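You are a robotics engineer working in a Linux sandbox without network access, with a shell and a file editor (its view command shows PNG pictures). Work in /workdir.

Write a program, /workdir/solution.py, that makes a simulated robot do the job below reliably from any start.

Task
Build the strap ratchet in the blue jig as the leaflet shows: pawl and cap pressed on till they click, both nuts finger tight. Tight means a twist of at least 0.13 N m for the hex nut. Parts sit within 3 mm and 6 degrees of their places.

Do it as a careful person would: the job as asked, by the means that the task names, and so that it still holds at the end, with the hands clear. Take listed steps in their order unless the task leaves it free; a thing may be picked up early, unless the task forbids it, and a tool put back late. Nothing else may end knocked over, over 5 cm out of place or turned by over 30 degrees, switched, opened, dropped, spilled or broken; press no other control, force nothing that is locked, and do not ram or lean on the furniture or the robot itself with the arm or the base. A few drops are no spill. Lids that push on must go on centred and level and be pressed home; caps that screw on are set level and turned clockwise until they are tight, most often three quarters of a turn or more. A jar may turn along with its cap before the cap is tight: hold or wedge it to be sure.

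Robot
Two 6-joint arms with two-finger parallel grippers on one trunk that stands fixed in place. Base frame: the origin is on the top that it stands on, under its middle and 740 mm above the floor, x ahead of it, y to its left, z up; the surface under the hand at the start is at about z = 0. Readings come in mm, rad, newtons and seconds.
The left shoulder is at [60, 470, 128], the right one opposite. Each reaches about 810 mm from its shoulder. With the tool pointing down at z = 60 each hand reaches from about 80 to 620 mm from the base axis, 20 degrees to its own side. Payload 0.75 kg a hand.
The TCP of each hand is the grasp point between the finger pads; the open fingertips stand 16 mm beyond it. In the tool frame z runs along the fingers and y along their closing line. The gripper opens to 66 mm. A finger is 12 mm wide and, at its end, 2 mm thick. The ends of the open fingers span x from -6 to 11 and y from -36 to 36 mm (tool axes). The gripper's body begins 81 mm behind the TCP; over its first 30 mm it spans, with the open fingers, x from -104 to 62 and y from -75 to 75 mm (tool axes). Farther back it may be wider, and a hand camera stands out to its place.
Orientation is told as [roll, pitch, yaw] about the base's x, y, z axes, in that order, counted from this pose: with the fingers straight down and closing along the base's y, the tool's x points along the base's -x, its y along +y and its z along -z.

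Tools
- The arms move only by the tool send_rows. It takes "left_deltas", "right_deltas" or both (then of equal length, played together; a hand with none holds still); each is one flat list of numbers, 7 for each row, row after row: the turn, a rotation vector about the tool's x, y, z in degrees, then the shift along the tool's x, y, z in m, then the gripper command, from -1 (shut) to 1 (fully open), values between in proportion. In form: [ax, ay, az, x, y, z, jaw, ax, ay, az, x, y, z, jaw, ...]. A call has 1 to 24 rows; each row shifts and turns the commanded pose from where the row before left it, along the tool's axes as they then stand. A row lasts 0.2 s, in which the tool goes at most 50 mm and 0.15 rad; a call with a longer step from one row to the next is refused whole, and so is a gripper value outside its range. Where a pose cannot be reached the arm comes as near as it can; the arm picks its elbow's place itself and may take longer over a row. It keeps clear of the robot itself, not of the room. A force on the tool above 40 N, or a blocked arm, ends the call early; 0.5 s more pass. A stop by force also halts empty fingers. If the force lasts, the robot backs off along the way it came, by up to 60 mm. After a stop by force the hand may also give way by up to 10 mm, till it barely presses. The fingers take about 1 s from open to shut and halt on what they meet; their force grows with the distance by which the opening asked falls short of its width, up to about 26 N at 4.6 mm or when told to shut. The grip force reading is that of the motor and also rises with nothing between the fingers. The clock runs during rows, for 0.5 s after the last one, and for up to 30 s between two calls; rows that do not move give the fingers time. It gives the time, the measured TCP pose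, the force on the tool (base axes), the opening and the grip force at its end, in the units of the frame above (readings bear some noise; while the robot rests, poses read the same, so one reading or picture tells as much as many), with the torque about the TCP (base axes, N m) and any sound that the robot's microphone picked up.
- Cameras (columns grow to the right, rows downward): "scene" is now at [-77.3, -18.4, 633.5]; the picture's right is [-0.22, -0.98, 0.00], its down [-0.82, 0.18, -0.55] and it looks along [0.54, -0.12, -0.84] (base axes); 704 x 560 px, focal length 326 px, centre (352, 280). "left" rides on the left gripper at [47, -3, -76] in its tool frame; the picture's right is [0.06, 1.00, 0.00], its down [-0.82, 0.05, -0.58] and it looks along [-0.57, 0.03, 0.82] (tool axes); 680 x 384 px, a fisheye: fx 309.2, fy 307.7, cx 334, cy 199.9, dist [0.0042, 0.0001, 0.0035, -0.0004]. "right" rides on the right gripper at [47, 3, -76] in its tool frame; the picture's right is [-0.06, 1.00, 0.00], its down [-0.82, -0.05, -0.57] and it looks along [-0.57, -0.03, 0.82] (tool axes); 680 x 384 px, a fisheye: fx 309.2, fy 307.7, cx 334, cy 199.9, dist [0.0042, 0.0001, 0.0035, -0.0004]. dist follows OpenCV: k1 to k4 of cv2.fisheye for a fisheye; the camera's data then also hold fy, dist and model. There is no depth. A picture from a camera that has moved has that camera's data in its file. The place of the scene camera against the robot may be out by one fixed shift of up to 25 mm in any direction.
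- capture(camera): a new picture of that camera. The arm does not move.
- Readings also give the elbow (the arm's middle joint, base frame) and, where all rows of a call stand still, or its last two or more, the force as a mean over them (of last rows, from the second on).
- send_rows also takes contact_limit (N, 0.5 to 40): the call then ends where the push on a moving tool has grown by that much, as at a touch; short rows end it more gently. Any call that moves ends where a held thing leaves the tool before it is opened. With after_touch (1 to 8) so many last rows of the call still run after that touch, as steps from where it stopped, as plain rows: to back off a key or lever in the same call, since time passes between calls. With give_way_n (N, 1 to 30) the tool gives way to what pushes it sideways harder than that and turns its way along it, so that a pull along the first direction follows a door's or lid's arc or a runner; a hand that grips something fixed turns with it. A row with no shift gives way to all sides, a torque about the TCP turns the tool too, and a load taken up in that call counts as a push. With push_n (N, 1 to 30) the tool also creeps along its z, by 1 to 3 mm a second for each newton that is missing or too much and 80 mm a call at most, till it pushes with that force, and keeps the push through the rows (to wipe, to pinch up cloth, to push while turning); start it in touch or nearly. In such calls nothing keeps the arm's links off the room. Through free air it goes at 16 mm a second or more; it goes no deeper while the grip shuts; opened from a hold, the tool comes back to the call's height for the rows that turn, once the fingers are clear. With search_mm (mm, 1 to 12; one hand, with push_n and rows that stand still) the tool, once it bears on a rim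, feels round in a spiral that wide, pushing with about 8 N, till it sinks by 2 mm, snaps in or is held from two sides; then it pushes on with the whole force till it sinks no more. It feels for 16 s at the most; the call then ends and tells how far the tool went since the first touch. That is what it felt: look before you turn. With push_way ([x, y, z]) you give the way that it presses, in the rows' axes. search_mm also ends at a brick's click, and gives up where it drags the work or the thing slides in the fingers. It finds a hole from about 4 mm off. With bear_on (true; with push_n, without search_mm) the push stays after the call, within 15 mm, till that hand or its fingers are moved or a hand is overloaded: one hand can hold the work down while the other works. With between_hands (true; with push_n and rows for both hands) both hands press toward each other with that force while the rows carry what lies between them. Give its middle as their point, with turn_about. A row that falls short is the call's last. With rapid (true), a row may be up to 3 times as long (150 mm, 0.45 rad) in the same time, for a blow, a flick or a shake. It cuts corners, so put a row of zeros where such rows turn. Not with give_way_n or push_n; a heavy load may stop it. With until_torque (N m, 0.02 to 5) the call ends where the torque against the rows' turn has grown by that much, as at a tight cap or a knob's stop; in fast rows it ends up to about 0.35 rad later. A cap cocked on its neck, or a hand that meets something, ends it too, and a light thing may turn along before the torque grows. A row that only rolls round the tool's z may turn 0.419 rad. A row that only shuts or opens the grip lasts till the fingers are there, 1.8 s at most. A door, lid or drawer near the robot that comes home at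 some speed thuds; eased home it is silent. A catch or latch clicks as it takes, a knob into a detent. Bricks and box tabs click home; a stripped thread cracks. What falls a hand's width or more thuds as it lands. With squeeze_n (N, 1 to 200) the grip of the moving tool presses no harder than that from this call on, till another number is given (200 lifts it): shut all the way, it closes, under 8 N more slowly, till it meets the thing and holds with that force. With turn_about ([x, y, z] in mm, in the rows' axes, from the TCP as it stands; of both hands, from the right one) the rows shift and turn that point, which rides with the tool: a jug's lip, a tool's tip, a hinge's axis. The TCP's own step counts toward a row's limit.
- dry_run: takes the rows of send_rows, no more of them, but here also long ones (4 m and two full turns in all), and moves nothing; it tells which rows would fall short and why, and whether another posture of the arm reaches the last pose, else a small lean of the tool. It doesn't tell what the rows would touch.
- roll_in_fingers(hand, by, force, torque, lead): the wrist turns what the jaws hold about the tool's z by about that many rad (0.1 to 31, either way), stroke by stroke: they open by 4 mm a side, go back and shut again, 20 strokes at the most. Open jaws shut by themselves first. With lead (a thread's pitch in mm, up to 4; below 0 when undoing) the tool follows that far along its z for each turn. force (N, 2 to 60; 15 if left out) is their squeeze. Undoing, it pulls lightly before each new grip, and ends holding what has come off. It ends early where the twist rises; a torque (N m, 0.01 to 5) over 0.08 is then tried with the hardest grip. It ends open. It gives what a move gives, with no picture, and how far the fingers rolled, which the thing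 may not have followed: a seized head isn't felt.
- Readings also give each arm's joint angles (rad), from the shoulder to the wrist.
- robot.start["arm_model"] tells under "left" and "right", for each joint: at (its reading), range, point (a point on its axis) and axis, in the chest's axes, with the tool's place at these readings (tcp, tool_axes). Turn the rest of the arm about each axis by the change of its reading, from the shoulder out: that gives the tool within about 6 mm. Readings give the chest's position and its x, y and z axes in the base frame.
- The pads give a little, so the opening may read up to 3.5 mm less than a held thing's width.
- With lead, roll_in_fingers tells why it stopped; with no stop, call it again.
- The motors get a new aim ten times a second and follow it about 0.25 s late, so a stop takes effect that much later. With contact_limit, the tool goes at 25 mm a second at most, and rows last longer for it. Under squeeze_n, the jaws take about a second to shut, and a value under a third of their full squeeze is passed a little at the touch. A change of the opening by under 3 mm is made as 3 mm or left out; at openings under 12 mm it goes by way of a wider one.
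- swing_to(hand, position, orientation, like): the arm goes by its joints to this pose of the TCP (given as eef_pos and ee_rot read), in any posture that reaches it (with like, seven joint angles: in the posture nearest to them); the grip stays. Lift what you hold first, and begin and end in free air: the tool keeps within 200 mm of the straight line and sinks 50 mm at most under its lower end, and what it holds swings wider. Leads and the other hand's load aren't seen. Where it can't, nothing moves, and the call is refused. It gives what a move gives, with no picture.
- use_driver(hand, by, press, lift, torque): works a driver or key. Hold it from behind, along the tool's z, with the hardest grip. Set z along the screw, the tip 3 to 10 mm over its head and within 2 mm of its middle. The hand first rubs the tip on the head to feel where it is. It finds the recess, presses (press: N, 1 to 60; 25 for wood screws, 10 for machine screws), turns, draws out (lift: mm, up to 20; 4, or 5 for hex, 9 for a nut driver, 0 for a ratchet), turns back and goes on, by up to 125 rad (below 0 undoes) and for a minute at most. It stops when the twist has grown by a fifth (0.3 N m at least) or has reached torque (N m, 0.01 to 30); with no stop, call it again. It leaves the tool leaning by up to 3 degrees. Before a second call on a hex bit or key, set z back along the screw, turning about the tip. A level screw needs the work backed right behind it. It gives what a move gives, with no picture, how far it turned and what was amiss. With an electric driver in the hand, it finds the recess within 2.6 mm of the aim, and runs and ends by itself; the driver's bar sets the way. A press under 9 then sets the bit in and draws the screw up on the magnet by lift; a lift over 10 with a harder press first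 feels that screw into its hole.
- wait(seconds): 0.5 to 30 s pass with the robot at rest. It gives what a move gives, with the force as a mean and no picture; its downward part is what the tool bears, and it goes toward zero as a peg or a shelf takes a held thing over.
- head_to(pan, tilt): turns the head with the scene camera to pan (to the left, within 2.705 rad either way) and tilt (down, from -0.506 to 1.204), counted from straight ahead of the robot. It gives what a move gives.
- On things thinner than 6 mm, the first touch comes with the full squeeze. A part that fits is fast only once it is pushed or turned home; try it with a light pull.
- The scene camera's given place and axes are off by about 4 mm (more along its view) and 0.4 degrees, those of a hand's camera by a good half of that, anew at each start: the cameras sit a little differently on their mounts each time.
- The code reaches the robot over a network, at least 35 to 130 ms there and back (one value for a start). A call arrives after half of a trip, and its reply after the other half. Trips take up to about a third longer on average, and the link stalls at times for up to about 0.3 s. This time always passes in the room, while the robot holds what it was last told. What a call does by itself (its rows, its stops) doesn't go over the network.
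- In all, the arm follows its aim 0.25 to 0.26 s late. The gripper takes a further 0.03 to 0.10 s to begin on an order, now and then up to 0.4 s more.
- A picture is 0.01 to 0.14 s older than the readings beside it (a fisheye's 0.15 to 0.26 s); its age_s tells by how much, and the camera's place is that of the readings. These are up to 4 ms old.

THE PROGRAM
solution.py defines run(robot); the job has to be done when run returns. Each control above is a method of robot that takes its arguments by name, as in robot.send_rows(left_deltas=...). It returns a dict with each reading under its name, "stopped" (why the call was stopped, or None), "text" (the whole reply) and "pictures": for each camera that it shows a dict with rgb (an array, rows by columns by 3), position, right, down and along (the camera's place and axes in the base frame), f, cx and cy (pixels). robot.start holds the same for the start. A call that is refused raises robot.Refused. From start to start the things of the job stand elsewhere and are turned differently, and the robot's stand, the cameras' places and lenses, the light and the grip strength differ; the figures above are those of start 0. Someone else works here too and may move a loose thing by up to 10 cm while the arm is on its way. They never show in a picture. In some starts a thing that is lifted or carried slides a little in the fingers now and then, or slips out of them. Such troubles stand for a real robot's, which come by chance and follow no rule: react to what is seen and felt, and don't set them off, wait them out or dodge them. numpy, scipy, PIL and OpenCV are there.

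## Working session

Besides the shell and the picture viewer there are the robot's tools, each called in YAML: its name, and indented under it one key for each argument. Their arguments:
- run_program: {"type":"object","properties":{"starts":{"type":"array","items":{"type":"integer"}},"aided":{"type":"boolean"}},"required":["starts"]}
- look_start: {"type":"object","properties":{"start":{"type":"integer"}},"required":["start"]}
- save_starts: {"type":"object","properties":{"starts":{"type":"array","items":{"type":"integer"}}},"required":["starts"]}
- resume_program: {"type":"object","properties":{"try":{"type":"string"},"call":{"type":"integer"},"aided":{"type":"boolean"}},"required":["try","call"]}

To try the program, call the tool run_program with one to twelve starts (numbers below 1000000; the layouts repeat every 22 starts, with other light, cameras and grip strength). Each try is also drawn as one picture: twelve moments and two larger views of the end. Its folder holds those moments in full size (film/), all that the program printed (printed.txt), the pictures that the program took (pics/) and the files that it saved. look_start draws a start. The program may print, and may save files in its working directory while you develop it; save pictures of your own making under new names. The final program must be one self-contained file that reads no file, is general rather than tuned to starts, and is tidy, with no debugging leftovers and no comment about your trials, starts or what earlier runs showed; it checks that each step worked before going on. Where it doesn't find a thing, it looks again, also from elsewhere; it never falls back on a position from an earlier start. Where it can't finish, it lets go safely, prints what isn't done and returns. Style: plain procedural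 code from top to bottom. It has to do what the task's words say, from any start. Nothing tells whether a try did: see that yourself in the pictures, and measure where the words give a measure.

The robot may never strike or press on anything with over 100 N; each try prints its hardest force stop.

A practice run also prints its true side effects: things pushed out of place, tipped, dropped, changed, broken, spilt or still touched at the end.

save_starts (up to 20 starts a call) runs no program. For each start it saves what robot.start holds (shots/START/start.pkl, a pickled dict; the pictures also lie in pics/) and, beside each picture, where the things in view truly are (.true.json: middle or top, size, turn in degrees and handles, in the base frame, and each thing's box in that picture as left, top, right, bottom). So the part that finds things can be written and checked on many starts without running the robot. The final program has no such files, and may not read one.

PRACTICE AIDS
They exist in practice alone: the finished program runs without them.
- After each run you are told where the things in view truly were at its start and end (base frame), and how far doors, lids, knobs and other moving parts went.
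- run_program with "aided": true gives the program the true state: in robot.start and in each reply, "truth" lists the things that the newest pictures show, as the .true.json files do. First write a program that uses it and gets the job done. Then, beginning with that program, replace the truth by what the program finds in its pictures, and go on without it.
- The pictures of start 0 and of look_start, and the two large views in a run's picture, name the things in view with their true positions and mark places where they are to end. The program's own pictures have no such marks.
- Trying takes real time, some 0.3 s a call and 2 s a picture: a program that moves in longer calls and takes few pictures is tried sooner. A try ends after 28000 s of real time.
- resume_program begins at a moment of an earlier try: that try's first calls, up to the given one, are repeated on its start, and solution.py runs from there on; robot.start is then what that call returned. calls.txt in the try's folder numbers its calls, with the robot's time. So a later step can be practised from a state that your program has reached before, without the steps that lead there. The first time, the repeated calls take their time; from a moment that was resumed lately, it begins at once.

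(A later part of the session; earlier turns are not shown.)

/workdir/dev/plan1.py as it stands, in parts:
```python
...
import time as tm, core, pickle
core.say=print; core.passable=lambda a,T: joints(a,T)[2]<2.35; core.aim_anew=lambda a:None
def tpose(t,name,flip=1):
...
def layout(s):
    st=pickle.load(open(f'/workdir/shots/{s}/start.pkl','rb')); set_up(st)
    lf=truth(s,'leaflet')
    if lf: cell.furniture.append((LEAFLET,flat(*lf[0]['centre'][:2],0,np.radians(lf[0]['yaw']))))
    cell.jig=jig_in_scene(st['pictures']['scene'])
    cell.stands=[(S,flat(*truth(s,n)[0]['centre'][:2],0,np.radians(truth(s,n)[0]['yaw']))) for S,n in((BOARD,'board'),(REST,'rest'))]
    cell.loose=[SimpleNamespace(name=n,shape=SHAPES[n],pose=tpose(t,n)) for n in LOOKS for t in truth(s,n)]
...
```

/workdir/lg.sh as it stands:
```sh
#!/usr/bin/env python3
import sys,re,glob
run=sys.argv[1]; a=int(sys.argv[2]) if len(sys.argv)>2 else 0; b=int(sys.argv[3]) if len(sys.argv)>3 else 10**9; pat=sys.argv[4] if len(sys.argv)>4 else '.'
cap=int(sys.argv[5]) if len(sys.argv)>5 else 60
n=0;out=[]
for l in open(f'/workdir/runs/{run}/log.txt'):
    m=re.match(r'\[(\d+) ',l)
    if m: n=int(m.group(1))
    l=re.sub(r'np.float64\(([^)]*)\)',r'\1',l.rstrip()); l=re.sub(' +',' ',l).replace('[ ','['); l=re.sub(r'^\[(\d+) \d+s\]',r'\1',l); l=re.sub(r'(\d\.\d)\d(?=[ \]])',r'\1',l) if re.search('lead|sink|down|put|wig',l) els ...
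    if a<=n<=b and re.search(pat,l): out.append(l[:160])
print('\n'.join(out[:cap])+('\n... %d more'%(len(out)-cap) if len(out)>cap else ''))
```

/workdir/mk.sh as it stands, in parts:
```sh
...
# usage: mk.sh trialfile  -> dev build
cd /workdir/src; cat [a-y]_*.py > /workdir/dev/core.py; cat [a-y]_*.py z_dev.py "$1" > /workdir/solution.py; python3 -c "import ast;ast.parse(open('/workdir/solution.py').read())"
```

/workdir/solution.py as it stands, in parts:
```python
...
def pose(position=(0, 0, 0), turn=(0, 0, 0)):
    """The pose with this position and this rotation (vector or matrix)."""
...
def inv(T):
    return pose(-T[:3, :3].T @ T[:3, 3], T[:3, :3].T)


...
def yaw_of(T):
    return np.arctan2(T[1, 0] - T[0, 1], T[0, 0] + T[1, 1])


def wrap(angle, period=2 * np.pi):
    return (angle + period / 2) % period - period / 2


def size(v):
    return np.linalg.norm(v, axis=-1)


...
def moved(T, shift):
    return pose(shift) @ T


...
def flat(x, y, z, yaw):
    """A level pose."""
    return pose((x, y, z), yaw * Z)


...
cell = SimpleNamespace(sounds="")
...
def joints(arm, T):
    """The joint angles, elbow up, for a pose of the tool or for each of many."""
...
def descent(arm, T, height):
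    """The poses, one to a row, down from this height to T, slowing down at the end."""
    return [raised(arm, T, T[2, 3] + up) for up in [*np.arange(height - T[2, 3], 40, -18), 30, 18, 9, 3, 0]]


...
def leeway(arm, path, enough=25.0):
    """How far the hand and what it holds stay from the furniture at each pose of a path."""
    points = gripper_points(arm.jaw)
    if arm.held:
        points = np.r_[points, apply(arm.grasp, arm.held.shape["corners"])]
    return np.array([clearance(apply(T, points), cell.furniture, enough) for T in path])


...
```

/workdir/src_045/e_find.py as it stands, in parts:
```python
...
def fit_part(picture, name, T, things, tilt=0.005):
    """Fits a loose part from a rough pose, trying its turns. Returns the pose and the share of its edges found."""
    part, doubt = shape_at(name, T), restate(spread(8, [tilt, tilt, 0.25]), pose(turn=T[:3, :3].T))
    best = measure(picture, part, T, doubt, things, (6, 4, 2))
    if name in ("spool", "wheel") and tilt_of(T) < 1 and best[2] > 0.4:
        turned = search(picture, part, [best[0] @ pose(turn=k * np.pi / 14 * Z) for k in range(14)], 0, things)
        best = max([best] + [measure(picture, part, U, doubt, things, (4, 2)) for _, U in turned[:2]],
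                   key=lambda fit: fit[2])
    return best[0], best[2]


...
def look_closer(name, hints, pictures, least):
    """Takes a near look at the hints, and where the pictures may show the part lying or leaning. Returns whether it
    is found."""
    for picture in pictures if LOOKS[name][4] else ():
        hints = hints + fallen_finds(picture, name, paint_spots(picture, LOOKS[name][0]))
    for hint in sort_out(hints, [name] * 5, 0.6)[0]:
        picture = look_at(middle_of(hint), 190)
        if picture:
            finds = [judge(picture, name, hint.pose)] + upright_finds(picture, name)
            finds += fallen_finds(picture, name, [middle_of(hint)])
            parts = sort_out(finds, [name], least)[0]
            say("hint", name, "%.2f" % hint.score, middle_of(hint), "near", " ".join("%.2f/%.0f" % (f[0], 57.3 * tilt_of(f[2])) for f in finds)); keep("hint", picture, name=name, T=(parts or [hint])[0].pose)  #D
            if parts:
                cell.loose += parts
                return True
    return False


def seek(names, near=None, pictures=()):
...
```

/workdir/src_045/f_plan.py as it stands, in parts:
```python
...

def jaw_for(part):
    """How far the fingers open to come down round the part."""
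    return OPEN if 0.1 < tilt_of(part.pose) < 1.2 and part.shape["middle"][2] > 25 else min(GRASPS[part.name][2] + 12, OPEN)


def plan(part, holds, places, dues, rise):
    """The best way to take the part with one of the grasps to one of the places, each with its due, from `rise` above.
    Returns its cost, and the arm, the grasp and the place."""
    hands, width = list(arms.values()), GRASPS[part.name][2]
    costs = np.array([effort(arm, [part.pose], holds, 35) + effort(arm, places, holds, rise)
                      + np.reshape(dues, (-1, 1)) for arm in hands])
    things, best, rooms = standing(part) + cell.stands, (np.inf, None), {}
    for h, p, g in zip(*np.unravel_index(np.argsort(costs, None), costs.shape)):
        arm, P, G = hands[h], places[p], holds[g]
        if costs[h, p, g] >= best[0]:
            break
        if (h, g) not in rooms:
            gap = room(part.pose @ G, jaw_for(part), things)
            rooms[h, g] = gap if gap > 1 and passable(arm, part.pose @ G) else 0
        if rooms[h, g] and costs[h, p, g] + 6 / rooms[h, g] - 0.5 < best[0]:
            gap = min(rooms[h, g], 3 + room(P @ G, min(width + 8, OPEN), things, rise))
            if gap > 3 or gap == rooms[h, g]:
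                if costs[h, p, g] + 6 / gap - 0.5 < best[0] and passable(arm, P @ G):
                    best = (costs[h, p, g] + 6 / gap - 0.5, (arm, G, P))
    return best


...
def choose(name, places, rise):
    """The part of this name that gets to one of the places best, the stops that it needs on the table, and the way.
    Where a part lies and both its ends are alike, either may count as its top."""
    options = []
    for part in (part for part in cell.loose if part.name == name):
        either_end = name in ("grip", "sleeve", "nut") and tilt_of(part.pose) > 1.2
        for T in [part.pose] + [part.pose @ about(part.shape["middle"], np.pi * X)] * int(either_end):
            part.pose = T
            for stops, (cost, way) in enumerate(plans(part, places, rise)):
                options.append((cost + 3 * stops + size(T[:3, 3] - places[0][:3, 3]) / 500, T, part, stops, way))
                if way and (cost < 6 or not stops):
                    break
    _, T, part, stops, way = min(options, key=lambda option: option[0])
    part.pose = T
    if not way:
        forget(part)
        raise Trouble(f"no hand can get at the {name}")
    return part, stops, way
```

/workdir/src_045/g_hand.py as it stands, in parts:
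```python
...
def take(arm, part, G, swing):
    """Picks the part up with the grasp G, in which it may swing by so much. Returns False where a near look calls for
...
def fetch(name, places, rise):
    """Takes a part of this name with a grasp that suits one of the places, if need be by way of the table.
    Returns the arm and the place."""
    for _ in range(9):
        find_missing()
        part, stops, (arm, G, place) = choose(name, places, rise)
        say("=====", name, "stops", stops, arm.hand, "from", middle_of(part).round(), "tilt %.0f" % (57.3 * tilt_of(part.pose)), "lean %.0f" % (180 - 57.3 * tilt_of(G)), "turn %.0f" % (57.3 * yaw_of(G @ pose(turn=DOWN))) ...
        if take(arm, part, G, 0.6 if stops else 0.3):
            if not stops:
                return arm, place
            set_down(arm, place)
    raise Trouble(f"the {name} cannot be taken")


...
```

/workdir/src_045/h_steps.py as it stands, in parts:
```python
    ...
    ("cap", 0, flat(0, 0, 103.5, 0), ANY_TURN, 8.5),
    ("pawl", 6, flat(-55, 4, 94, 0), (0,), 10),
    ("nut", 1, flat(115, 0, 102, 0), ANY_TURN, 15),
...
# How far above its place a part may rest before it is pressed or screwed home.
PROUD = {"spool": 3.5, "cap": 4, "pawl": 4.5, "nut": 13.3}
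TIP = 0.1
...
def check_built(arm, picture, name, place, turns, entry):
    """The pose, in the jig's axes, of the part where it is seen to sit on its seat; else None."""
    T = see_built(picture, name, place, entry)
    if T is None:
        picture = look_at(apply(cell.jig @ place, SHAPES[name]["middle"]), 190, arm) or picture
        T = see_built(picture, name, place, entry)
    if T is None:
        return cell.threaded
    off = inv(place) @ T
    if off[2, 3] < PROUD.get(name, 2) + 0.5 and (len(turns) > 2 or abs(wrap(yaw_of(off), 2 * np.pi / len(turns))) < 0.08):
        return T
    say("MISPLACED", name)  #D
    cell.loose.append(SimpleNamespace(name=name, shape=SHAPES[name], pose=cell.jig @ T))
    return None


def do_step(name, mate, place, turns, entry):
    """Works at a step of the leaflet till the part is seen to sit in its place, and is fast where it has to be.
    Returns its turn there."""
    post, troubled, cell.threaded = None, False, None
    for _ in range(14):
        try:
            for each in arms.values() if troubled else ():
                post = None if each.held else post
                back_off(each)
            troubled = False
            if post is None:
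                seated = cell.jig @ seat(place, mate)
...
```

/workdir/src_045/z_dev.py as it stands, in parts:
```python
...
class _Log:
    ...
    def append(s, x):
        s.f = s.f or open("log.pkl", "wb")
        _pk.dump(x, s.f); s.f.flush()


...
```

```bash
cd /workdir && ./lg.sh 045_start39 570 640 . 75 | cut -c1-170
```

```text
570 lead 12 [-0.6 -0.1 13.2 -1.2 2.2 -0.0] pull [1.1 1.7 3. ]
571 lead 11 [-0.0 -0.3 12.2 -1.3 2.3 -0. ] pull [0.9 2.1 1.5]
572 held found 0.61 [1.01 0.11 -1.53 -0.13 -3.48 -0.74] w 18.0 rounds 0
572 jig found 0.77 [0.32 0.9 0.76 0. 0. -0.09]
572 mate found 0.88 [0.62 0.22 -0. -0.02 0.01 0.03]
572 put 0 [-0.1 -1.2 13.9 1.7 0.7 0.9] pull [0.9 2.1 1.5]
573 again [0.02 0.49 24.55 0.28 0.32 0. ] pull [0.6 0.2 3.7]
574 lead 19 [0.3 0.1 20.2 -0.0 0.7 -0.0] pull [0.5 -0.1 2. ]
575 lead 18 [0.1 0.4 17.9 -0.1 1.0 0.0] pull [0.8 -0.5 2.1]
576 lead 15 [0.1 0.4 17.9 -0.1 1.0 0.0] pull [1. -0.9 -0.5]
577 lead 15 [0.1 0.4 17.8 -0.2 1.0 0.0] pull [1.3 -1.2 -2.9]
579 wiggle [-0.1 0.2 17.8 -0.2 1.2 -0.0] pull [1.3 -0.9 -3. ]
581 wiggle [-1.1 -1.2 13.9 -0.4 2.0 -0.3] pull [0.8 0.7 0.9]
582 held found 0.64 [0.45 -0.06 -0.2 0.02 -3.31 -1.03] w 18.0 rounds 0
582 jig found 0.85 [1.17 0.87 0.77 0. 0. -0.1 ]
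582 mate found 0.89 [0.08 -0.02 0.07 0. -0.07 0.02]
582 put 1 [-0.5 -0.6 14.3 2.4 0.4 0.6] pull [0.8 0.7 0.9]
583 again [-0.29 -0.29 26.34 0.14 0.08 -0.04] pull [0.3 0.9 1.9]
584 lead 20 [0.1 0.4 19.6 0.0 0.7 0. ] pull [0.6 0.5 2.6]
585 lead 18 [-0.3 0.5 16.1 -0.0 1.2 -0. ] pull [1.1 0.3 4.5]
586 lead 14 [-0.2 0.0 14.2 -0.1 1.4 -0.0] pull [1.3 0.5 3.9]
588 lead 12 [-0.1 -0.2 14.1 -0.4 1.5 0.1 ] pull [1.2 0.9 1.4]
590 lead 12 [-0.0 -0.3 14.1 -0.3 1.4 -0.1] pull [0.9 1.2 -1.1]
592 lead 12 [0.0 -0.4 14.0 -0.4 1.3 0.0] pull [0.5 1.5 -3.5]
594 wiggle [0.2 -0.4 13.9 -0.3 1.5 -0.0] pull [0.3 1.3 -2.9]
596 wiggle [0.7 -0.6 13.7 -0.3 1.4 -0.0] pull [-0.2 1.2 -2.8]
597 sink [0.7 -0.9 13.8 -0.3 1.4 -0.0] pull [-0.4 1.4 -4.9]
598 held found 0.67 [0.18 -0.12 -0.13 0.41 -0.69 -1.2 ] w 18.0 rounds 0
598 jig found 0.81 [1.56 1.67 0.21 0. 0. 0.02]
598 mate found 0.94 [-0.23 -0.1 0.1 -0.02 -0.1 -0.11]
598 put 2 [-0.5 -0.9 14.5 0.1 0.8 1.2] pull [-0.4 1.4 -4.9]
599 again [-0.19 0.47 26.69 0.06 0.13 0.11] pull [0.8 0.3 1.5]
600 lead 21 [0.3 0.5 18.2 -0.1 0.8 -0.3] pull [0.9 -0.3 3.9]
601 lead 16 [0.1 0.5 18.0 -0.2 0.9 -0.0] pull [1.3 -0.7 1.6]
602 lead 16 [-0.9 0.0 14.4 -0.4 1.4 0.0] pull [2. -0.1 2.7]
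604 lead 12 [-0.9 -0.1 14.4 -0.5 1.5 0.1] pull [2.5 0.8 0.3]
606 lead 12 [-0.9 -0.1 14.4 -0.5 1.4 0.1 ] pull [3. 1.5 -2.2]
608 lead 12 [-0.7 -0.2 14.3 -0.6 1.3 -0.1] pull [3.3 2.1 -4.6]
610 wiggle [-0.5 -0.1 14.1 -0.5 1.4 -0.0] pull [3.2 1.9 -3.4]
612 wiggle [-0.2 0.2 13.8 -0.6 1.5 -0.0] pull [3.2 1.4 -2.7]
613 held found 0.68 [0.38 -0.04 -0.76 0.28 -2.5 -0.8 ] w 18.0 rounds 0
613 jig found 0.82 [0.58 1.5 0.83 0. 0. 0.18]
613 mate found 0.90 [-0.03 0.09 0.05 -0.02 -0.06 0.11]
613 put 3 [-0.3 -0.5 14.1 1.4 0.1 0.5] pull [3.2 1.4 -2.7]
615 stroke True q5 2.59 w 18.0 tq 0.09 height 13.2 tips -3.5 lag -1.5
618 nut 0.34 [-0.8 0.85 0.91] to tool [-2.63 0.32 2.91] yaw 3
618 TROUBLE the nut is not on its stud
624 jig found 0.80 [0.17 1.24 1.05 0. 0. 0.16]
624 built nut [0.27 0.62 0.69 0.56] [0.53 0.03 13.33 0.05 0.1 -6.81]
624 paint 0.9413489736070382
625 nut 0.69 [1.59 -0.05 0.66] to tool [-3.66 0.49 39.81] yaw -16
626 down [-0.2 0.8 1.6] lag -3.1
627 down [-0.0 0.5 -0.4] lag -3.6
629 stroke True q5 2.59 w 18.0 tq 0.01 height 13.1 tips 4.8 lag -4.5
632 nut 0.86 [0.2 0.6 -2.57] to tool [1.81 -1.59 14.43] yaw 2
632 down [-1.0 -2.1 -0.8] lag -7.7
633 down [0.0 -0.1 -1.0] lag -7.9
635 stroke True q5 2.59 w 18.0 tq 0.03 height 9.1 tips 5.0 lag -8.4
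638 nut 0.90 [-0.56 0.17 -0.01] to tool [-0.47 -0.64 14.25] yaw 1
638 down [0.6 -0.4 -1.0] lag -9.0
640 stroke True q5 2.60 w 18.0 tq 0.03 height 7.6 tips 5.6 lag -8.9
```

```bash
cd /workdir && ./lg.sh 045_start40 515 560 . 40 | cut -c1-170; echo; ./lg.sh 045_start49 425 455 . 36 | cut -c1-170
```

```text
515 push 19 [-0.16 0.69 -2.2 ] [1.1 2. 24.2] snap
519 jig found 0.84 [-0.64 0. -0.67 0. 0. -0.02]
519 built cap [0.86 0.88 0.86 0.84] [0.65 0.52 2.08 0.01 0.01 0.1 ]
519 paint 0.9165507649513213
519 checkpoint built10
519 ===== pawl stops 0 right from [467. -246. 7.] tilt 0 lean 10 turn 135 to [353. -49. 95.] [0.98 0.66 1.1 -0.04 1.21 0.23]
521 seen pawl found 0.51 tilt 0 [0.86 -0.72 -0.04 0. -0. 4.35]
522 down [1.0 0.6 5.5] lag -0.7
523 down [0.2 -0.0 0.7 ] lag -0.6
524 closed 16.0 short 0.7
526 held found 0.96 [-0.41 -0.9 0.22 -15.32 0.7 -94.47] w 16.0 rounds 2
526 checkpoint held10
529 held found 1.00 [0.06 -0.07 0.5 -0.34 3.19 0.76] w 16.0 rounds 0
531 held found 1.00 [-0.07 -0.03 0.09 -0.02 0.39 0.51] w 16.0 rounds 0
531 jig found 0.79 [0.76 0.14 -0.43 0. 0. -0.13]
531 mate found 0.86 [0.19 -0.21 0.47 -0.03 -0.08 0.41]
532 lead 16 [0.2 -0.7 15.9 -0.7 -0.4 -0.1] pull [1.4 0.2 3.8]
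533 lead 13 [0.3 -0.3 11.7 -0.7 -0.8 -0.0] pull [1.7 0.6 5. ]
534 lead 9 [-0.4 -0.1 11.4 -0.7 -0.7 0.0] pull [1.9 0.2 2.9]
535 lead 9 [-0.5 0.0 8.0 -0.6 -1.0 0.1] pull [1.8 -0.3 3.8]
536 lead 6 [-0.0 0.0 5.5 -0.8 -1.3 0.1] pull [1.8 -0.3 3.8]
537 sink [-0.7 0.3 3.8 -0.8 -1.2 0.2 ] pull [1.5 -1. 1.5]
538 sink [-0.8 0.5 3.3 -0.7 -1.1 0.2] pull [1.3 -1.1 -1.6]
539 sink [-0.9 0.6 3.3 -0.4 -1.0 0.1] pull [1.3 -1.1 -4.8]
540 held found 1.00 [-0.01 0.02 -0.23 -0.48 0.23 0.71] w 16.0 rounds 0
540 jig found 0.80 [-0.08 0.74 -0.09 0. 0. -0.34]
540 mate found 0.86 [-0.05 -0.18 0.15 -0.01 -0.04 0.02]
540 put 0 [-0.3 -0.2 3.2 -0.1 -0.4 -0.2] pull [1.3 -1.1 -4.8]
545 jig found 0.84 [0.73 0.88 -0.12 0. 0. -0.42]
545 built pawl [0.64 0.93 0.93 0.92] [-0.44 -0.86 4.28 0.08 0.46 64.08]
545 paint 0.9669603524229075
545 MISPLACED pawl
545 ===== pawl stops 0 right from [360. -56. 106.] tilt 0 lean 10 turn 135 to [353. -49. 95.] [0.98 0.66 1.1 -0.04 1.21 0.22]
548 seen pawl found 0.92 tilt 0 [2.79 -1.16 -0.09 0. -0. -0.5 ]
549 down [-0.8 0.9 2.2] lag -4.2
550 down [-0.6 0.3 -0.2] lag -4.5
551 closed 16.8 short -0.3
553 held found 0.98 [-0.33 -0.13 1.11 0.06 -0.11 -0.21] w 16.8 rounds 0
553 checkpoint held10
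555 held found 0.93 [-0.04 0.04 0.17 0.6 -0.41 0.01] w 16.8 rounds 0
... 6 more

425 seen pawl found 0.86 tilt 0 [3.56 -1.23 -2.61 0. -0. -0.14]
426 down [-1.2 0.4 2.3] lag -4.4
427 down [-0.3 1.0 -1.7] lag -5.3
428 down [0.6 0.8 -5.7] lag -9.6
429 closed 16.8 short -5.8
431 held found 1.00 [1.03 0.16 0.95 0.96 -0.87 4.05] w 16.8 rounds 0
431 checkpoint held10
431 route 6 gap 5 of 16
434 held found 0.96 [0.15 0.01 -0.15 0.64 0.83 0.1 ] w 16.8 rounds 0
436 held found 0.96 [0.05 -0.03 -0.09 0.07 0.12 0.07] w 16.8 rounds 0
436 jig found 0.68 [0.31 0.51 0.06 0. 0. -0.1 ]
436 mate found 0.74 [0.17 0.53 -0.04 -0. -0.01 -0.35]
437 lead 18 [-0.2 -1.4 16.1 -0.6 0.5 0.3] pull [2.2 -0.8 2.9]
438 lead 13 [0.1 -0.2 12.7 -0.6 0.8 -0.0] pull [2.4 -0.6 3.1]
439 lead 10 [0.5 -0.1 10.7 -0.5 0.7 -0.0] pull [2.6 -0.3 2.6]
440 lead 8 [0.6 0.1 9.8 -0.5 1.1 -0.3] pull [2.6 0.3 1.1]
441 lead 7 [0.2 -0.3 3.4 -1.0 1.8 -0.2] pull [2.8 0.7 5. ]
442 sink [0.2 -0.2 3.3 -1. 1.8 -0.0] pull [2.7 0.7 1.9]
443 sink [0.6 0.7 2.6 -0.6 1.7 0.1] pull [1.8 1.1 -0.5]
444 sink [0.8 1.1 2.4 -0.5 1.6 0.2] pull [1.4 1.3 -2.8]
445 sink [0.9 1.7 2.0 -0.4 1.5 0.0] pull [1. 1.3 -4.6]
446 held found 0.93 [-0.04 -0.01 -0.1 0.54 1.1 1.13] w 16.8 rounds 0
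446 jig found 0.66 [0.39 0.94 0.22 0. 0. 0.1 ]
446 mate found 0.38 [0.16 -0.31 0.23 -0.02 -0.02 -0.18]
446 put 0 [1. 1.4 1.9 -1.0 0.5 -1.3] pull [1. 1.3 -4.6]
451 jig found 0.74 [0.86 0.53 0.86 0. 0. -0.4 ]
451 built pawl [0.97 0.97 0.96 0.96] [0.9 0.01 2.07 0.77 0.11 -6.04]
451 paint 0.9493392070484582
451 MISPLACED pawl
451 ===== pawl stops 0 left from [351. 144. 103.] tilt 0 lean -0 turn 135 to [354. 155. 94.] [-0.81 0.49 1.37 0. 1.29 -1.59]
453 seen pawl found 0.98 tilt 0 [0.29 1.1 1. 0. -0. -0.61]
454 down [-0.6 -0.8 4.5] lag -1.7
455 down [-0.3 0.2 -1.9] lag -3.6
```

```bash
cd /workdir && ls runs/045_start46; for s in 39 40 41 42 43 44 45 46 47 48 49; do echo "== $s"; awk '/checkpoint built10/{f=1} /checkpoint built11/{f=0} f' runs/045_start$s/log.txt | grep -E "put |built pawl|push" | cut -c1-130 | tail -5; done
```

```text
calls.txt
ck_built1.pkl
ck_built10.pkl
ck_built11.pkl
ck_built12.pkl
ck_built13.pkl
ck_built2.pkl
ck_built3.pkl
ck_built4.pkl
ck_built5.pkl
ck_built6.pkl
ck_built7.pkl
ck_built8.pkl
ck_built9.pkl
ck_held0.pkl
ck_held1.pkl
ck_held10.pkl
ck_held11.pkl
ck_held12.pkl
ck_held2.pkl
ck_held3.pkl
ck_held4.pkl
ck_held5.pkl
ck_held6.pkl
ck_held7.pkl
ck_held8.pkl
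ck_held9.pkl
ck_survey.pkl
film
film.png
log.pkl
log.txt
pics
printed.txt
solution.py
== 39
[538 913s] put 0 [ 0.42  0.36  1.55  0.18  2.57 -0.66] pull [0.2 1.4 0.1]
[543 919s] built pawl [0.96 0.96 0.96 0.96] [ 0.07  0.35  1.19  0.3   0.12 -1.43]
[548 928s]   push 12 [-0.43 -1.34 -0.03] [-0.7 -2.  13.4] snap
[552 933s] built pawl [0.97 0.97 0.97 0.97] [-0.13  0.2   0.17  0.28  0.19 -1.21]
== 40
[568 986s] put 0 [-0.37 -0.01  3.19  0.09 -0.48  0.19] pull [ 0.8  0.6 -5.5]
[573 992s] built pawl [0.87 0.81 0.81 0.86] [ 1.46 -0.9   2.94  0.52  0.03  0.66]
[577 1000s]   push 12 [ 1.59  1.83 -0.63] [-0.5 -1.7 14.4] 
[578 1002s]   push 19 [ 2.2   2.68 -1.86] [ 2.1  3.7 25. ] snap
[582 1007s] built pawl [0.91 0.9  0.88 0.88] [ 1.27 -0.84  1.7   0.35  0.06  0.53]
== 41
[501 906s] put 0 [ 0.3   0.28  3.36 -0.78  1.43  0.46] pull [ 0.4  2.4 -4.1]
[506 912s] built pawl [0.95 0.96 0.95 0.95] [0.41 0.41 2.64 0.25 0.01 0.44]
[510 920s]   push 12 [ 0.81 -0.67 -1.25] [-0.3  2.7 13.6] snap
[514 925s] built pawl [0.99 0.99 0.99 0.99] [ 0.31  0.09  1.84  0.11 -0.07 -0.1 ]
== 42
[469 786s] put 0 [ 0.55  0.48  1.97  0.71  1.6  -1.12] pull [1.6 0.5 1.4]
[474 793s] built pawl [0.96 0.96 0.96 0.97] [ 0.2   0.26  1.02  0.53  0.07 -1.07]
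[478 801s]   push 12 [ 0.33 -0.68 -0.5 ] [-1.5  2.8 12.7] snap
[482 806s] built pawl [0.96 0.96 0.96 0.96] [ 0.03 -0.04 -0.15  0.45  0.19 -1.11]
== 43
[481 774s] put 0 [ 0.26 -0.34  3.76 -0.78  1.39 -0.42] pull [ 1.9 -2.   2. ]
[486 780s] built pawl [0.96 0.96 0.97 0.97] [ 0.2   0.15  1.13  0.42  0.16 -1.07]
[492 790s]   push 12 [ 0.88 -0.7   0.36] [ 3.5 -4.3 16.6] 
[493 792s]   push 19 [ 0.76 -0.95 -0.77] [-0.6  0.4 22. ] snap
[497 797s] built pawl [0.99 0.99 0.97 0.97] [ 1.09  0.74 -0.34  0.02  0.19 -1.66]
== 44
[597 1028s] put 1 [-0.05  0.22  2.08 -0.62  0.32 -2.61] pull [-0.2  1.1  0.5]
[602 1034s] built pawl [0.86 0.86 0.87 0.92] [ 1.09  0.3   3.06 -0.18 -0.39 -2.41]
[606 1042s]   push 12 [-0.41  0.66 -1.57] [ 0.7  2.4 15.8] 
[607 1044s]   push 19 [-0.68  0.37 -2.29] [ 1.7  0.  22.5] snap
[611 1049s] built pawl [0.85 0.85 0.91 0.93] [ 0.98 -0.    2.13 -0.31 -0.53 -2.22]
== 45
[500 863s] put 0 [ 1.37 -0.1   3.   -0.32  1.03 -0.21] pull [ 2.4 -0.8 -0.3]
[505 870s] built pawl [0.86 0.87 0.86 0.86] [ 1.21 -0.73  2.14  0.57  0.17  2.16]
[509 877s]   push 12 [ 0.23 -0.82 -0.03] [-0.5 -2.1 16.4] 
[510 879s]   push 19 [ 0.18 -0.3  -0.49] [-0.5 -0.6 24.2] snap
[514 884s] built pawl [0.9  0.91 0.91 0.88] [ 1.3  -0.41  1.49  0.29  0.13  2.08]
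== 46
[475 771s] put 0 [ 0.    0.44  2.15  0.5   2.71 -0.84] pull [-0.9 -0.3 -1.7]
[480 777s] built pawl [0.98 0.97 0.98 0.98] [-0.1   0.29  1.61  0.03  0.38 -2.98]
[485 786s]   push 12 [ 1.22 -0.41  0.66] [-2.9  1.  13.4] 
[486 788s]   push 19 [ 3.43 -0.07 -0.12] [ 2.6 -1.4 23.8] snap
[490 793s] built pawl [0.96 0.96 0.97 0.96] [ 0.13  0.28  0.38  0.07  0.31 -3.45]
== 47
[654 943s] put 0 [ 0.9   0.29  2.37 -1.2   0.87 -0.38] pull [-0.8 -0.2 -3.9]
[659 949s] built pawl [0.99 0.99 0.97 0.98] [ 0.72  0.19  2.46 -0.02  0.15 -0.29]
[664 958s]   push 12 [ 0.34  0.04 -1.37] [-1.6  2.2 15.2] 
[665 960s]   push 19 [ 1.1   0.23 -2.17] [ 0.4  0.1 24.2] snap
[669 964s] built pawl [0.97 0.97 0.97 0.97] [ 0.51 -0.08  1.12  0.09  0.25 -0.43]
== 48
[478 723s] built pawl [0.96 0.95 0.95 0.96] [0.31 0.03 1.24 0.57 0.22 1.92]
[482 730s]   push 12 [2.15 3.6  0.18] [ 5.2  6.9 17.5] 
[483 732s]   push 19 [ 2.37  3.88 -0.3 ] [ 3.7  4.7 22.7] 
[484 734s]   push 26 [ 3.43  4.   -0.91] [ 3.1  0.4 30.7] snap
[488 739s] built pawl [0.96 0.96 0.97 0.97] [-0.17  0.37 -0.58  0.07  0.17  1.17]
== 49
[451 729s] built pawl [0.97 0.97 0.96 0.96] [ 0.9   0.01  2.07  0.77  0.11 -6.04]
[471 756s] put 0 [ 0.61  0.34  3.27 -0.41  2.16 -0.22] pull [ 0.4  1.7 -4.3]
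[476 762s] built pawl [0.97 0.97 0.97 0.97] [ 0.56 -0.36  2.1   0.37  0.23 -1.57]
[480 770s]   push 12 [ 0.4  -0.5  -1.86] [ 0.3  0.2 16.7] snap
[484 775s] built pawl [0.98 0.98 0.98 0.98] [ 0.69 -0.09  1.21  0.49  0.12 -1.74]
```

```bash
cd /workdir && ./lg.sh 045_start44 110 145 . 36 | cut -c1-170; echo; ./lg.sh 045_start47 325 350 . 30 | cut -c1-170;  ./lg.sh 045_start47 555 575 . 20 | cut -c1-170
```

```text
113 sweep 29 unseen 226 missing ['grip'] lower h 1.01 lower f 0.92 upper f 0.89 upper h 0.99 wheel 0.96 wheel 0.95 spool 0.81 sleeve 0.80 pawl 0.99 cap 0.95 nut
113 stand [0.84 2.84 1.32 0.91 1.31 0.46 0.49 2.83]
113 stand [2.52 2.44 2.49 2.42]
115 hint grip 1.00 [437.46 -263.7 15.11] near 0.90/90 0.90/90 0.90/90 0.90/90 0.91/90
115 checkpoint survey
115 ===== spool stops 0 right from [379. -172. 48.] tilt 0 lean -0 turn 30 to [248. -102. 16.] [1.11 0.51 1.54 -0. 1.09 -0.99]
117 seen spool found 0.88 tilt 0 [-1.05 1.3 -0.63 0. -0. 100.41]
117 ===== spool stops 0 right from [378. -171. 47.] tilt 0 lean -0 turn -45 to [248. -102. 16.] [1.1 0.52 1.54 0. 1.09 0.31]
119 seen spool found 0.92 tilt 0 [0.37 0.11 0.14 -0. 0. 0. ]
120 down [-0.4 -0.2 3.3] lag -2.8
121 down [0.6 -0.5 -0.3] lag -3.1
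122 closed 21.3 short -0.4
124 held found 0.91 [0.32 0.08 -0.43 -0.18 -0.14 0.64] w 21.3 rounds 0
124 checkpoint held0
126 held found 0.88 [0.11 0.03 3.03 0.24 -0.01 -2.81] w 21.4 rounds 1
128 held found 0.88 [0.32 0.03 2.77 0.15 -0.46 -3.93] w 21.4 rounds 1
128 jig found 0.87 [0.01 -0.51 -0.2 0. 0. 0.02]
129 lead 12 [-0.2 -0.1 11.1 -0.4 0.0 -0.0] pull [1.6 3. 5.6]
130 lead 9 [-0.6 -0.0 7.8 -0.2 0.3 -0.0] pull [1.7 4.1 7. ]
131 lead 10 [1.1 -1.0 7.4 -0.2 0.4 0.3] pull [1.2 3.7 7.1]
132 lead 5 [0.9 -0.4 5.9 0.0 0.4 -0.0] pull [1. 3.4 5.5]
134 sink [-0.1 0.1 1.6 0.0 0.4 0.0] pull [1.2 3.9 5.6]
135 sink [0.7 -0.1 0.1 0.0 0.2 0.0] pull [0.9 3.2 3.7]
136 held found 0.88 [0.01 0.05 0.08 0.05 -0.01 -3.96] w 21.4 rounds 0
136 jig found 0.90 [-0.11 -0.46 -0.18 0. 0. 0.07]
136 put 0 [0.5 -0.1 0.0 0.0 0.2 -0.0] pull [0.9 3.2 3.7]
141 jig found 0.87 [-0.16 -0.1 0.02 0. 0. 0.04]
141 built spool [0.95 0.96 0.95 0.95] [-0.39 0.14 -0.32 0.04 0.12 4.8 ]
141 paint 0.9306211405739193
141 MISPLACED spool
141 ===== spool stops 0 right from [248. -101. 64.] tilt 0 lean -0 turn 150 to [248. -102. 16.] [1.1 0.52 1.53 0. 1.09 0.05]
143 seen spool found 0.96 tilt 0 [-0.08 0.07 -0.13 0. 0. 0.02]
144 down [-0.9 -0.1 3.4] lag -2.7
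145 down [-0.6 -1.1 -1.2] lag -3.9

325 held found 0.84 [-0.15 -0.08 0.31 0.16 0.07 0.26] w 18.0 rounds 0
327 held found 0.91 [0.04 -0.02 -0.06 0.01 -0.03 0.02] w 18.0 rounds 0
327 jig found 0.90 [-0.35 0.61 0.25 0. 0. -0.07]
327 mate found 0.90 [0.45 0.15 0.05 0.01 -0.03 0.14]
328 lead 82 [0.0 1.0 80.7 -0.9 0.3 -0.1] pull [-0.7 1.9 -0. ]
329 lead 75 [-0.4 -0.4 73.9 -2.2 0.4 0.2] pull [-0.8 1.4 1.1]
330 lead 71 [-0.2 -0.5 72.8 -2.4 0.4 0.2] pull [-0.5 0.8 -0.3]
331 lead 70 [-0.1 -0.5 70.1 -2.6 0.5 0.2 ] pull [-0.2 0.4 -0.1]
332 lead 68 [0.0 0.2 68.1 -2.7 0.2 -0.1] pull [-0.3 0.6 -0.6]
333 sink [0.2 -0.5 42.5 -3.0 0.1 -0.2] pull [0.2 0.3 0. ]
334 sink [0.0 -0.8 18.3 -3.1 0.2 -0.3] pull [0.2 -0. -0.8]
335 sink [0.0 -0.8 10.0 -3.0 0.2 -0.3] pull [0.3 -0.1 -0.8]
336 sink [0.1 -0.4 5.4 -3.0 0.2 -0.3] pull [0.1 0.3 -0.2]
337 sink [0.2 -0.4 2.3 -2.8 0.2 -0.4] pull [0.2 0.3 -1.1]
338 sink [0.2 -0.2 0.7 -2.7 0.2 -0.4] pull [0.1 0.4 -3.5]
339 sink [0.1 -0.4 0.2 -2.7 0.2 -0.4] pull [0.2 0.2 -5.4]
340 held found 0.73 [0.47 -0.13 0.01 0.25 -2.43 0.4 ] w 18.0 rounds 0
340 jig found 0.81 [0.17 -0.1 -0.05 0. 0. -0.13]
340 mate found 0.95 [0.01 -0.06 0.52 -0.03 -0.09 -0.42]
340 put 0 [0.1 -0.4 0.7 -0.3 -0.1 -0.2] pull [0.2 0.2 -5.4]
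345 jig found 0.85 [-0.19 0.37 -0.06 0. 0. -0.15]
345 built sleeve [0.81 0.87 0.81 0.85] [-0.06 -0.79 2.72 -0.4 0.18 -6.88]
345 paint 0.7342733188720173
345 MISPLACED sleeve
345 ===== sleeve stops 0 left from [349. 200. 66.] tilt 0 lean -0 turn 45 to [350. 200. 37.] [-0.75 0.45 1.59 -0. 1.1 0.04]
347 seen sleeve found 0.95 tilt 0 [-0.26 0.98 -1.23 0. 0. -6.19]
348 down [0.3 -0.8 8.0] lag 2.0
349 down [0.4 0.1 2.2] lag 1.2
350 down [-0.6 -0.3 -0.1] lag 1.1
567 ===== cap stops 0 left from [193. -38. 8.] tilt 0 lean 10 turn -75 to [349. 100. 104.] [-0.92 0.5 1.32 0.02 1.15 -0.14]
569 seen cap found 0.96 tilt 0 [-0.35 0.13 -0.55 -0. -0. 3.77]
570 down [-0.3 0.2 3.6] lag -2.9
571 down [0.5 0.3 -0.6] lag -3.5
572 closed 0.0 short -0.6
572 TROUBLE the fingers missed the cap
```

```bash
cd /workdir && for d in runs/044_* runs/045_*; do echo -n "${d#runs/}: "; awk '/checkpoint survey/{f=1} /checkpoint built1$/{f=0} f' $d/log.txt | python3 -c "
import sys,re
o=[]
for l in sys.stdin:
    v=re.findall(r'\[([^\]]*)\]',l)
    if 'held found' in l: o.append('h%.1f'%-float(v[1].split()[5]))
    if 'seen spool' in l: o.append('s%.0f(%s)'%(float(v[1].split()[5]), l.split('found ')[1][:4]))
    if 'put ' in l: o.append('p%.1f'%float(v[1].split()[5]))
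    if 'built spool' in l: o.append('B%.1f'%float(v[2].split()[5]))
print(' '.join(o))"; done
```

```text
044_start2: s2(0.88) h-0.5 h-0.5 h-0.5 h-0.4 p0.0 B-0.1
044_start22: s-0(0.86) h-0.7 h-0.3 h-0.2 h-0.5 p-0.3 B-0.2
044_start25: s-34(0.95) s1(0.89) h0.7 h0.8 h0.8 h0.8 p0.1 B0.1
044_start26: s-1(0.90) h0.6 h-0.4 h-0.1 h-0.1 p-0.5 B-0.2
044_start28: s-0(0.77) h0.3 h1.5 h1.7 h1.7 p0.2 B-0.2
044_start29: 
044_start31: s-0(0.89) h-0.6 h-0.5 h-0.6 h-0.6 p0.5 B0.3
044_start32: s111(0.90) s-0(0.83) h0.1 h-0.6 h-0.7 h-0.4 p0.1 B0.3
044_start33: s89(0.86) s0(0.76) h-0.6 h-0.5 h-0.5 h-0.5 p0.4 B0.6
044_start35: s1(0.88) h1.0 h0.7 h0.9 h1.0 p-0.3 B-0.3
044_start36: s1(0.84) h0.3 h1.6 h1.6 h1.6 p-0.1 B0.8
044_start38: s1(0.90) h0.3 h-0.2 h-0.1 h0.1 p-0.2 B-0.5
045_start39: s-2(0.92) h-0.3 h-0.1 h-0.1 h0.1 p0.2 B0.6
045_start40: s-1(0.82) h-0.6 h-0.6 h-0.6 h-0.5 p0.1 B0.3
045_start41: s-1(0.92) h0.0 h3.0 h2.7 h3.0 p-0.0 B3.4
045_start42: s1(0.87) h-0.3 h-0.2 h-0.2 h-0.1 p0.1 B0.5
045_start43: s-5(0.89) h0.0 h0.3 h2.8 h0.3 p0.2 B0.1
045_start44: s100(0.88) s0(0.92) h-0.6 h2.8 h3.9 h4.0 p-0.0 B4.8 s0(0.96) h-0.2 h-0.2 h-0.2 h-0.2 p0.1 B0.1
045_start45: s1(0.93) h0.9 h0.8 h0.8 h1.6 p-0.2 B0.0
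045_start46: s1(0.90) h-0.2 h-0.2 h-0.3 h-0.2 p-0.1 B-0.1
045_start47: s180(0.89) s0(0.90) h0.4 h0.5 h0.5 h0.2 p-0.0 B-0.7
045_start48: s179(0.98) s-180(0.98) s180(0.96) s0(0.96) h-0.5 h-0.4 h0.0 h-0.6 p-0.1 B-0.1
045_start49: s0(0.91) h0.6 h0.4 h0.2 h-0.2 p0.1 B0.2
045_start50: s-1(0.82) h0.1 h0.5 h0.7 h0.7 p-0.1 B-0.2
```

```bash
cd /workdir && cat > /tmp/e2.py <<'EOF'
import sys
sys.path.insert(0,'/workdir/dev'); from ed import *
sub('e_find.py','''[best[0] @ pose(turn=k * np.pi / 14 * Z) for k in range(14)]''','''[best[0] @ pose(turn=k * np.pi / 14 * Z) for k in range(-7, 7)]''')
sub('f_plan.py','''        return True
    T = moved(T, 4 * unit''','''        return True
    if size(T[:2, 3]) < 200 and leeway(arm, descent(arm, T, 200)).min() < 8:
        return False
    T = moved(T, 4 * unit''')
sub('f_plan.py','''def jaw_for(part):''','''def weariness(arm, poses):
    """A due for each of the poses that the hand has tried in vain, or nearly so, more than once in this step."""
    count = np.zeros(len(poses))
    for T in (T for hand, T in cell.tried if hand == arm.hand):
        alike = (poses[:, :3, :3] * T[:3, :3]).sum((1, 2)) > 2.95
        count += (size(poses[:, :3, 3] - T[:3, 3]) < 30) * (1 + alike)
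    return (count - 2).clip(0)


def jaw_for(part):''')
sub('f_plan.py','''                      + np.reshape(dues, (-1, 1)) for arm in hands])''','''                      + weariness(arm, part.pose @ holds) + np.reshape(dues, (-1, 1)) for arm in hands])''')
sub('f_plan.py','''if way and (cost < 6 or not stops):''','''if cost < 6:''')
sub('g_hand.py','''        if take(arm, part, G, 0.6 if stops else 0.3):
''','''        cell.tried.append((arm.hand, part.pose @ G))
        if take(arm, part, G, 0.6 if stops else 0.3):
''')
sub('h_steps.py','''    post, troubled, cell.threaded = None, False, None''','''    post, troubled, cell.threaded, cell.tried = None, False, None, []''')
sub('h_steps.py','''("pawl", 6, flat(-55, 4, 94, 0), (0,), 10)''','''("pawl", 6, flat(-55, 4, 94, 0.025), (0,), 10)''')
sub('h_steps.py','''PROUD = {"spool": 3.5, "cap": 4,''','''PROUD = {"spool": 3.5, "grip": 4, "sleeve": 4, "cap": 4,''')
sub('h_steps.py','''    off = inv(place) @ T
    if off[2, 3] < PROUD.get(name, 2) + 0.5 and (len(turns) > 2 or abs(wrap(yaw_of(off), 2 * np.pi / len(turns))) < 0.08):
        return T
''','''    off = inv(place) @ T
    square = len(turns) > 2 or abs(wrap(yaw_of(off), 2 * np.pi / len(turns))) < 0.065
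    if off[2, 3] < PROUD.get(name, 2) + 0.5 and (square or "snap" in cell.sounds):
        return T
''')
sub('/workdir/dev/plan1.py','''    cell.jig=jig_in_scene''','''    cell.tried=[]; cell.jig=jig_in_scene''')
sub('/workdir/dev/plan1.py','''core.passable=lambda a,T: joints(a,T)[2]<2.35;''','''core.passable=lambda a,T: joints(a,T)[2]<2.35 and not (size(T[:2,3])<200 and leeway(a,descent(a,T,200)).min()<8);''')
EOF
python3 /tmp/e2.py && ./mk.sh /workdir/trials/t16.py && python3 dev/names.py solution.py; cd dev; cp /tmp/p1.txt /tmp/p1o.txt; cp /tmp/p2.txt /tmp/p2o.txt;  (python3 plan1.py 0 1 2 3 4 5 6 7 8 9 10 > /tmp/p1.txt 2>&1 & python3 plan1.py 11 12 13 14 15 16 17 18 19 20 21 > /tmp/p2.txt 2>&1; wait); diff <(cat /tmp/p1o.txt /tmp/p2o.txt | sed 's/ [0-9]*s$//') <(cat /tmp/p1.txt /tmp/p2.txt| sed 's/ [0-9]*s$//')
```

```text
unused ['_os', 'restore']
7c7
< 6 sp:l20 loh:l0>r0 wh:r10 lof:l20 gr:r10 sl:l0 upf:l10 wh:r20 uph:l0>r10 ca:r20 pa:l10 nu:r0 nu:r10>l0
---
> 6 sp:l20 loh:l0>r0 wh:r10 lof:l20 gr:r10 sl:l0 upf:l10 wh:r20 uph:l0>r10 ca:r20 pa:r30>l0 nu:r0 nu:r10>l0
16,17c16,17
< 15 sp:r10 loh:l0>r10 wh:r0 lof:l10 gr:r0 sl:r30 upf:l10 wh:r0 uph:l0>r0 ca:r0 pa:r49>r20 nu:r0 nu:r0>l0
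< 16 sp:r10 loh:l0>r0 wh:r0 lof:l20 gr:r0 sl:r30 upf:l10 wh:r0 uph:r30 ca:r0 pa:r10 nu:r0 nu:l0
---
> 15 sp:r10 loh:l0>l0>r0 wh:r0 lof:l10 gr:r0 sl:r30 upf:l10 wh:r0 uph:l0>r0 ca:r0 pa:r49>r20 nu:r0 nu:r0>l0
> 16 sp:r10 loh:l0>r0 wh:r0 lof:l20 gr:r0 sl:r30 upf:l10 wh:r0 uph:l0>r10 ca:r0 pa:r20 nu:r0 nu:l0
20c20
< 19 sp:r30 loh:l20 wh:l20 lof:l0 gr:r20 sl:l0 upf:l0 wh:r30 uph:l20 ca:l0 pa:l20 nu:r0 nu:l0
---
> 19 sp:r30 loh:l20 wh:l20 lof:l0 gr:r20 sl:l0 upf:l0 wh:r30 uph:l20 ca:l0 pa:l20 nu:r0 nu:r10>l0
```

```bash
cd /workdir && for d in runs/044_* runs/045_*; do echo -n "${d#runs/}: "; grep -E "built (lower|wheel|upper)" $d/log.txt | python3 -c "
import sys,re
o=[]
for l in sys.stdin:
    v=re.findall(r'\[([^\]]*)\]',l); w=v[2].split()
    n=l.split('built ')[1].split(' [')[0]
    o.append('%s %.1f/%.1f'%(''.join(x[0] for x in n.split()),float(w[2]),float(w[5])))
print('  '.join(o))"; done
```

```text
044_start2: lha 0.6/0.2  w 0.7/0.2  w 0.4/-1.3  lfp -0.0/-0.1  ufp 0.7/-0.3  ufp 8.2/0.6  ufp 0.1/0.0  w 0.2/1.1  uha 0.2/0.2
044_start22: lha 0.1/0.6  w 1.4/0.9  lfp -0.0/-0.1  ufp 0.5/0.3  w 0.6/-0.7  uha -0.3/0.3
044_start25: lha 1.1/-0.4  w 1.3/0.1  lfp -0.1/-0.3  ufp 0.3/-0.2  w -0.0/0.1  uha 0.8/-0.0
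044_start26: lha -0.0/0.2  w 1.2/0.7  lfp -0.3/-0.4  ufp 0.1/0.1  w 0.7/-2.2  uha -0.1/-0.0
044_start28: lha -0.0/0.1  w 0.9/0.6
044_start29: 
044_start31: lha -0.0/0.7  w 0.8/0.0  lfp 0.0/0.2  ufp 0.2/0.0  w 0.0/1.1  uha 0.3/-0.2
044_start32: lha 0.0/0.2  w 1.3/0.1  lfp -0.4/0.2  ufp 0.3/0.1  w 0.8/0.3  uha -0.7/0.2
044_start33: lha 0.1/0.4  w 1.1/-0.6  lfp 0.1/0.6  ufp 0.0/-0.9  w -0.1/-0.0  uha -0.2/1.1
044_start35: lha 1.2/0.2  w 0.7/0.3  lfp 0.6/0.2  ufp 0.2/0.1  w -0.3/3.0  uha 0.6/-0.1
044_start36: lha 1.1/-0.4  w 1.2/0.3  lfp -0.1/0.5  ufp -0.1/-0.1  w 0.2/-0.3  uha -0.1/-0.3
044_start38: lha -0.1/-0.1  w 1.3/0.9  lfp -0.3/-0.4  ufp 0.7/-0.2  w 1.3/0.3  uha 0.2/0.1
045_start39: lha 0.1/0.2  w 1.0/0.5  lfp 0.8/0.5  ufp 0.6/-1.5  w 0.8/-0.5  uha 0.7/0.2
045_start40: lha -0.1/0.9  w 44.1/-7.9  w -0.8/2.9  w 1.2/0.2  lfp -0.1/0.1  ufp 0.5/-0.6  w 1.2/-0.2  uha 0.1/0.3
045_start41: lha 1.0/0.6  w 1.1/0.1  lfp -0.0/0.2  ufp 0.2/-0.3  w 0.4/-1.5  uha 0.0/0.1
045_start42: lha -0.2/0.8  w 0.8/-0.1  lfp 0.1/0.5  ufp 0.3/-0.1  w 0.3/0.2  uha 0.5/0.2
045_start43: lha 0.9/-0.5  w 1.6/0.5  lfp 0.7/-0.0  ufp 0.6/-0.0  w -0.1/0.0  uha 0.5/0.0
045_start44: lha -0.2/0.7  w 1.3/0.9  lfp -0.4/0.3  ufp -0.0/-0.1  w 0.8/-0.8  uha -0.4/0.1
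045_start45: lha 0.3/0.7  w 0.9/0.1  lfp 0.1/0.2  ufp 0.1/-0.3  w -0.4/0.8  uha -0.4/0.1
045_start46: lha 1.8/-0.2  w 0.9/0.1  lfp 0.7/0.3  ufp 0.3/-1.4  w 0.3/-0.9  uha 1.1/-0.2
045_start47: lha 0.6/0.7  w 1.0/0.4  w 1.0/0.2  lfp -0.3/0.1  ufp 0.1/-0.3  w -0.5/0.7  uha -0.2/-0.1
045_start48: lha 0.0/0.6  w 0.9/0.5  lfp -0.1/0.2  ufp 0.4/0.4  w -0.8/-0.1  uha -0.1/0.0
045_start49: lha 1.1/-0.2  w 1.2/0.4  lfp -0.1/0.4  ufp 0.3/0.0  w 0.3/1.8  uha 0.1/0.1
045_start50: lha 0.5/0.2  w 1.4/-0.3  lfp 0.1/0.3  ufp 0.6/-0.0  w 0.0/0.7  uha 0.6/-0.2
```

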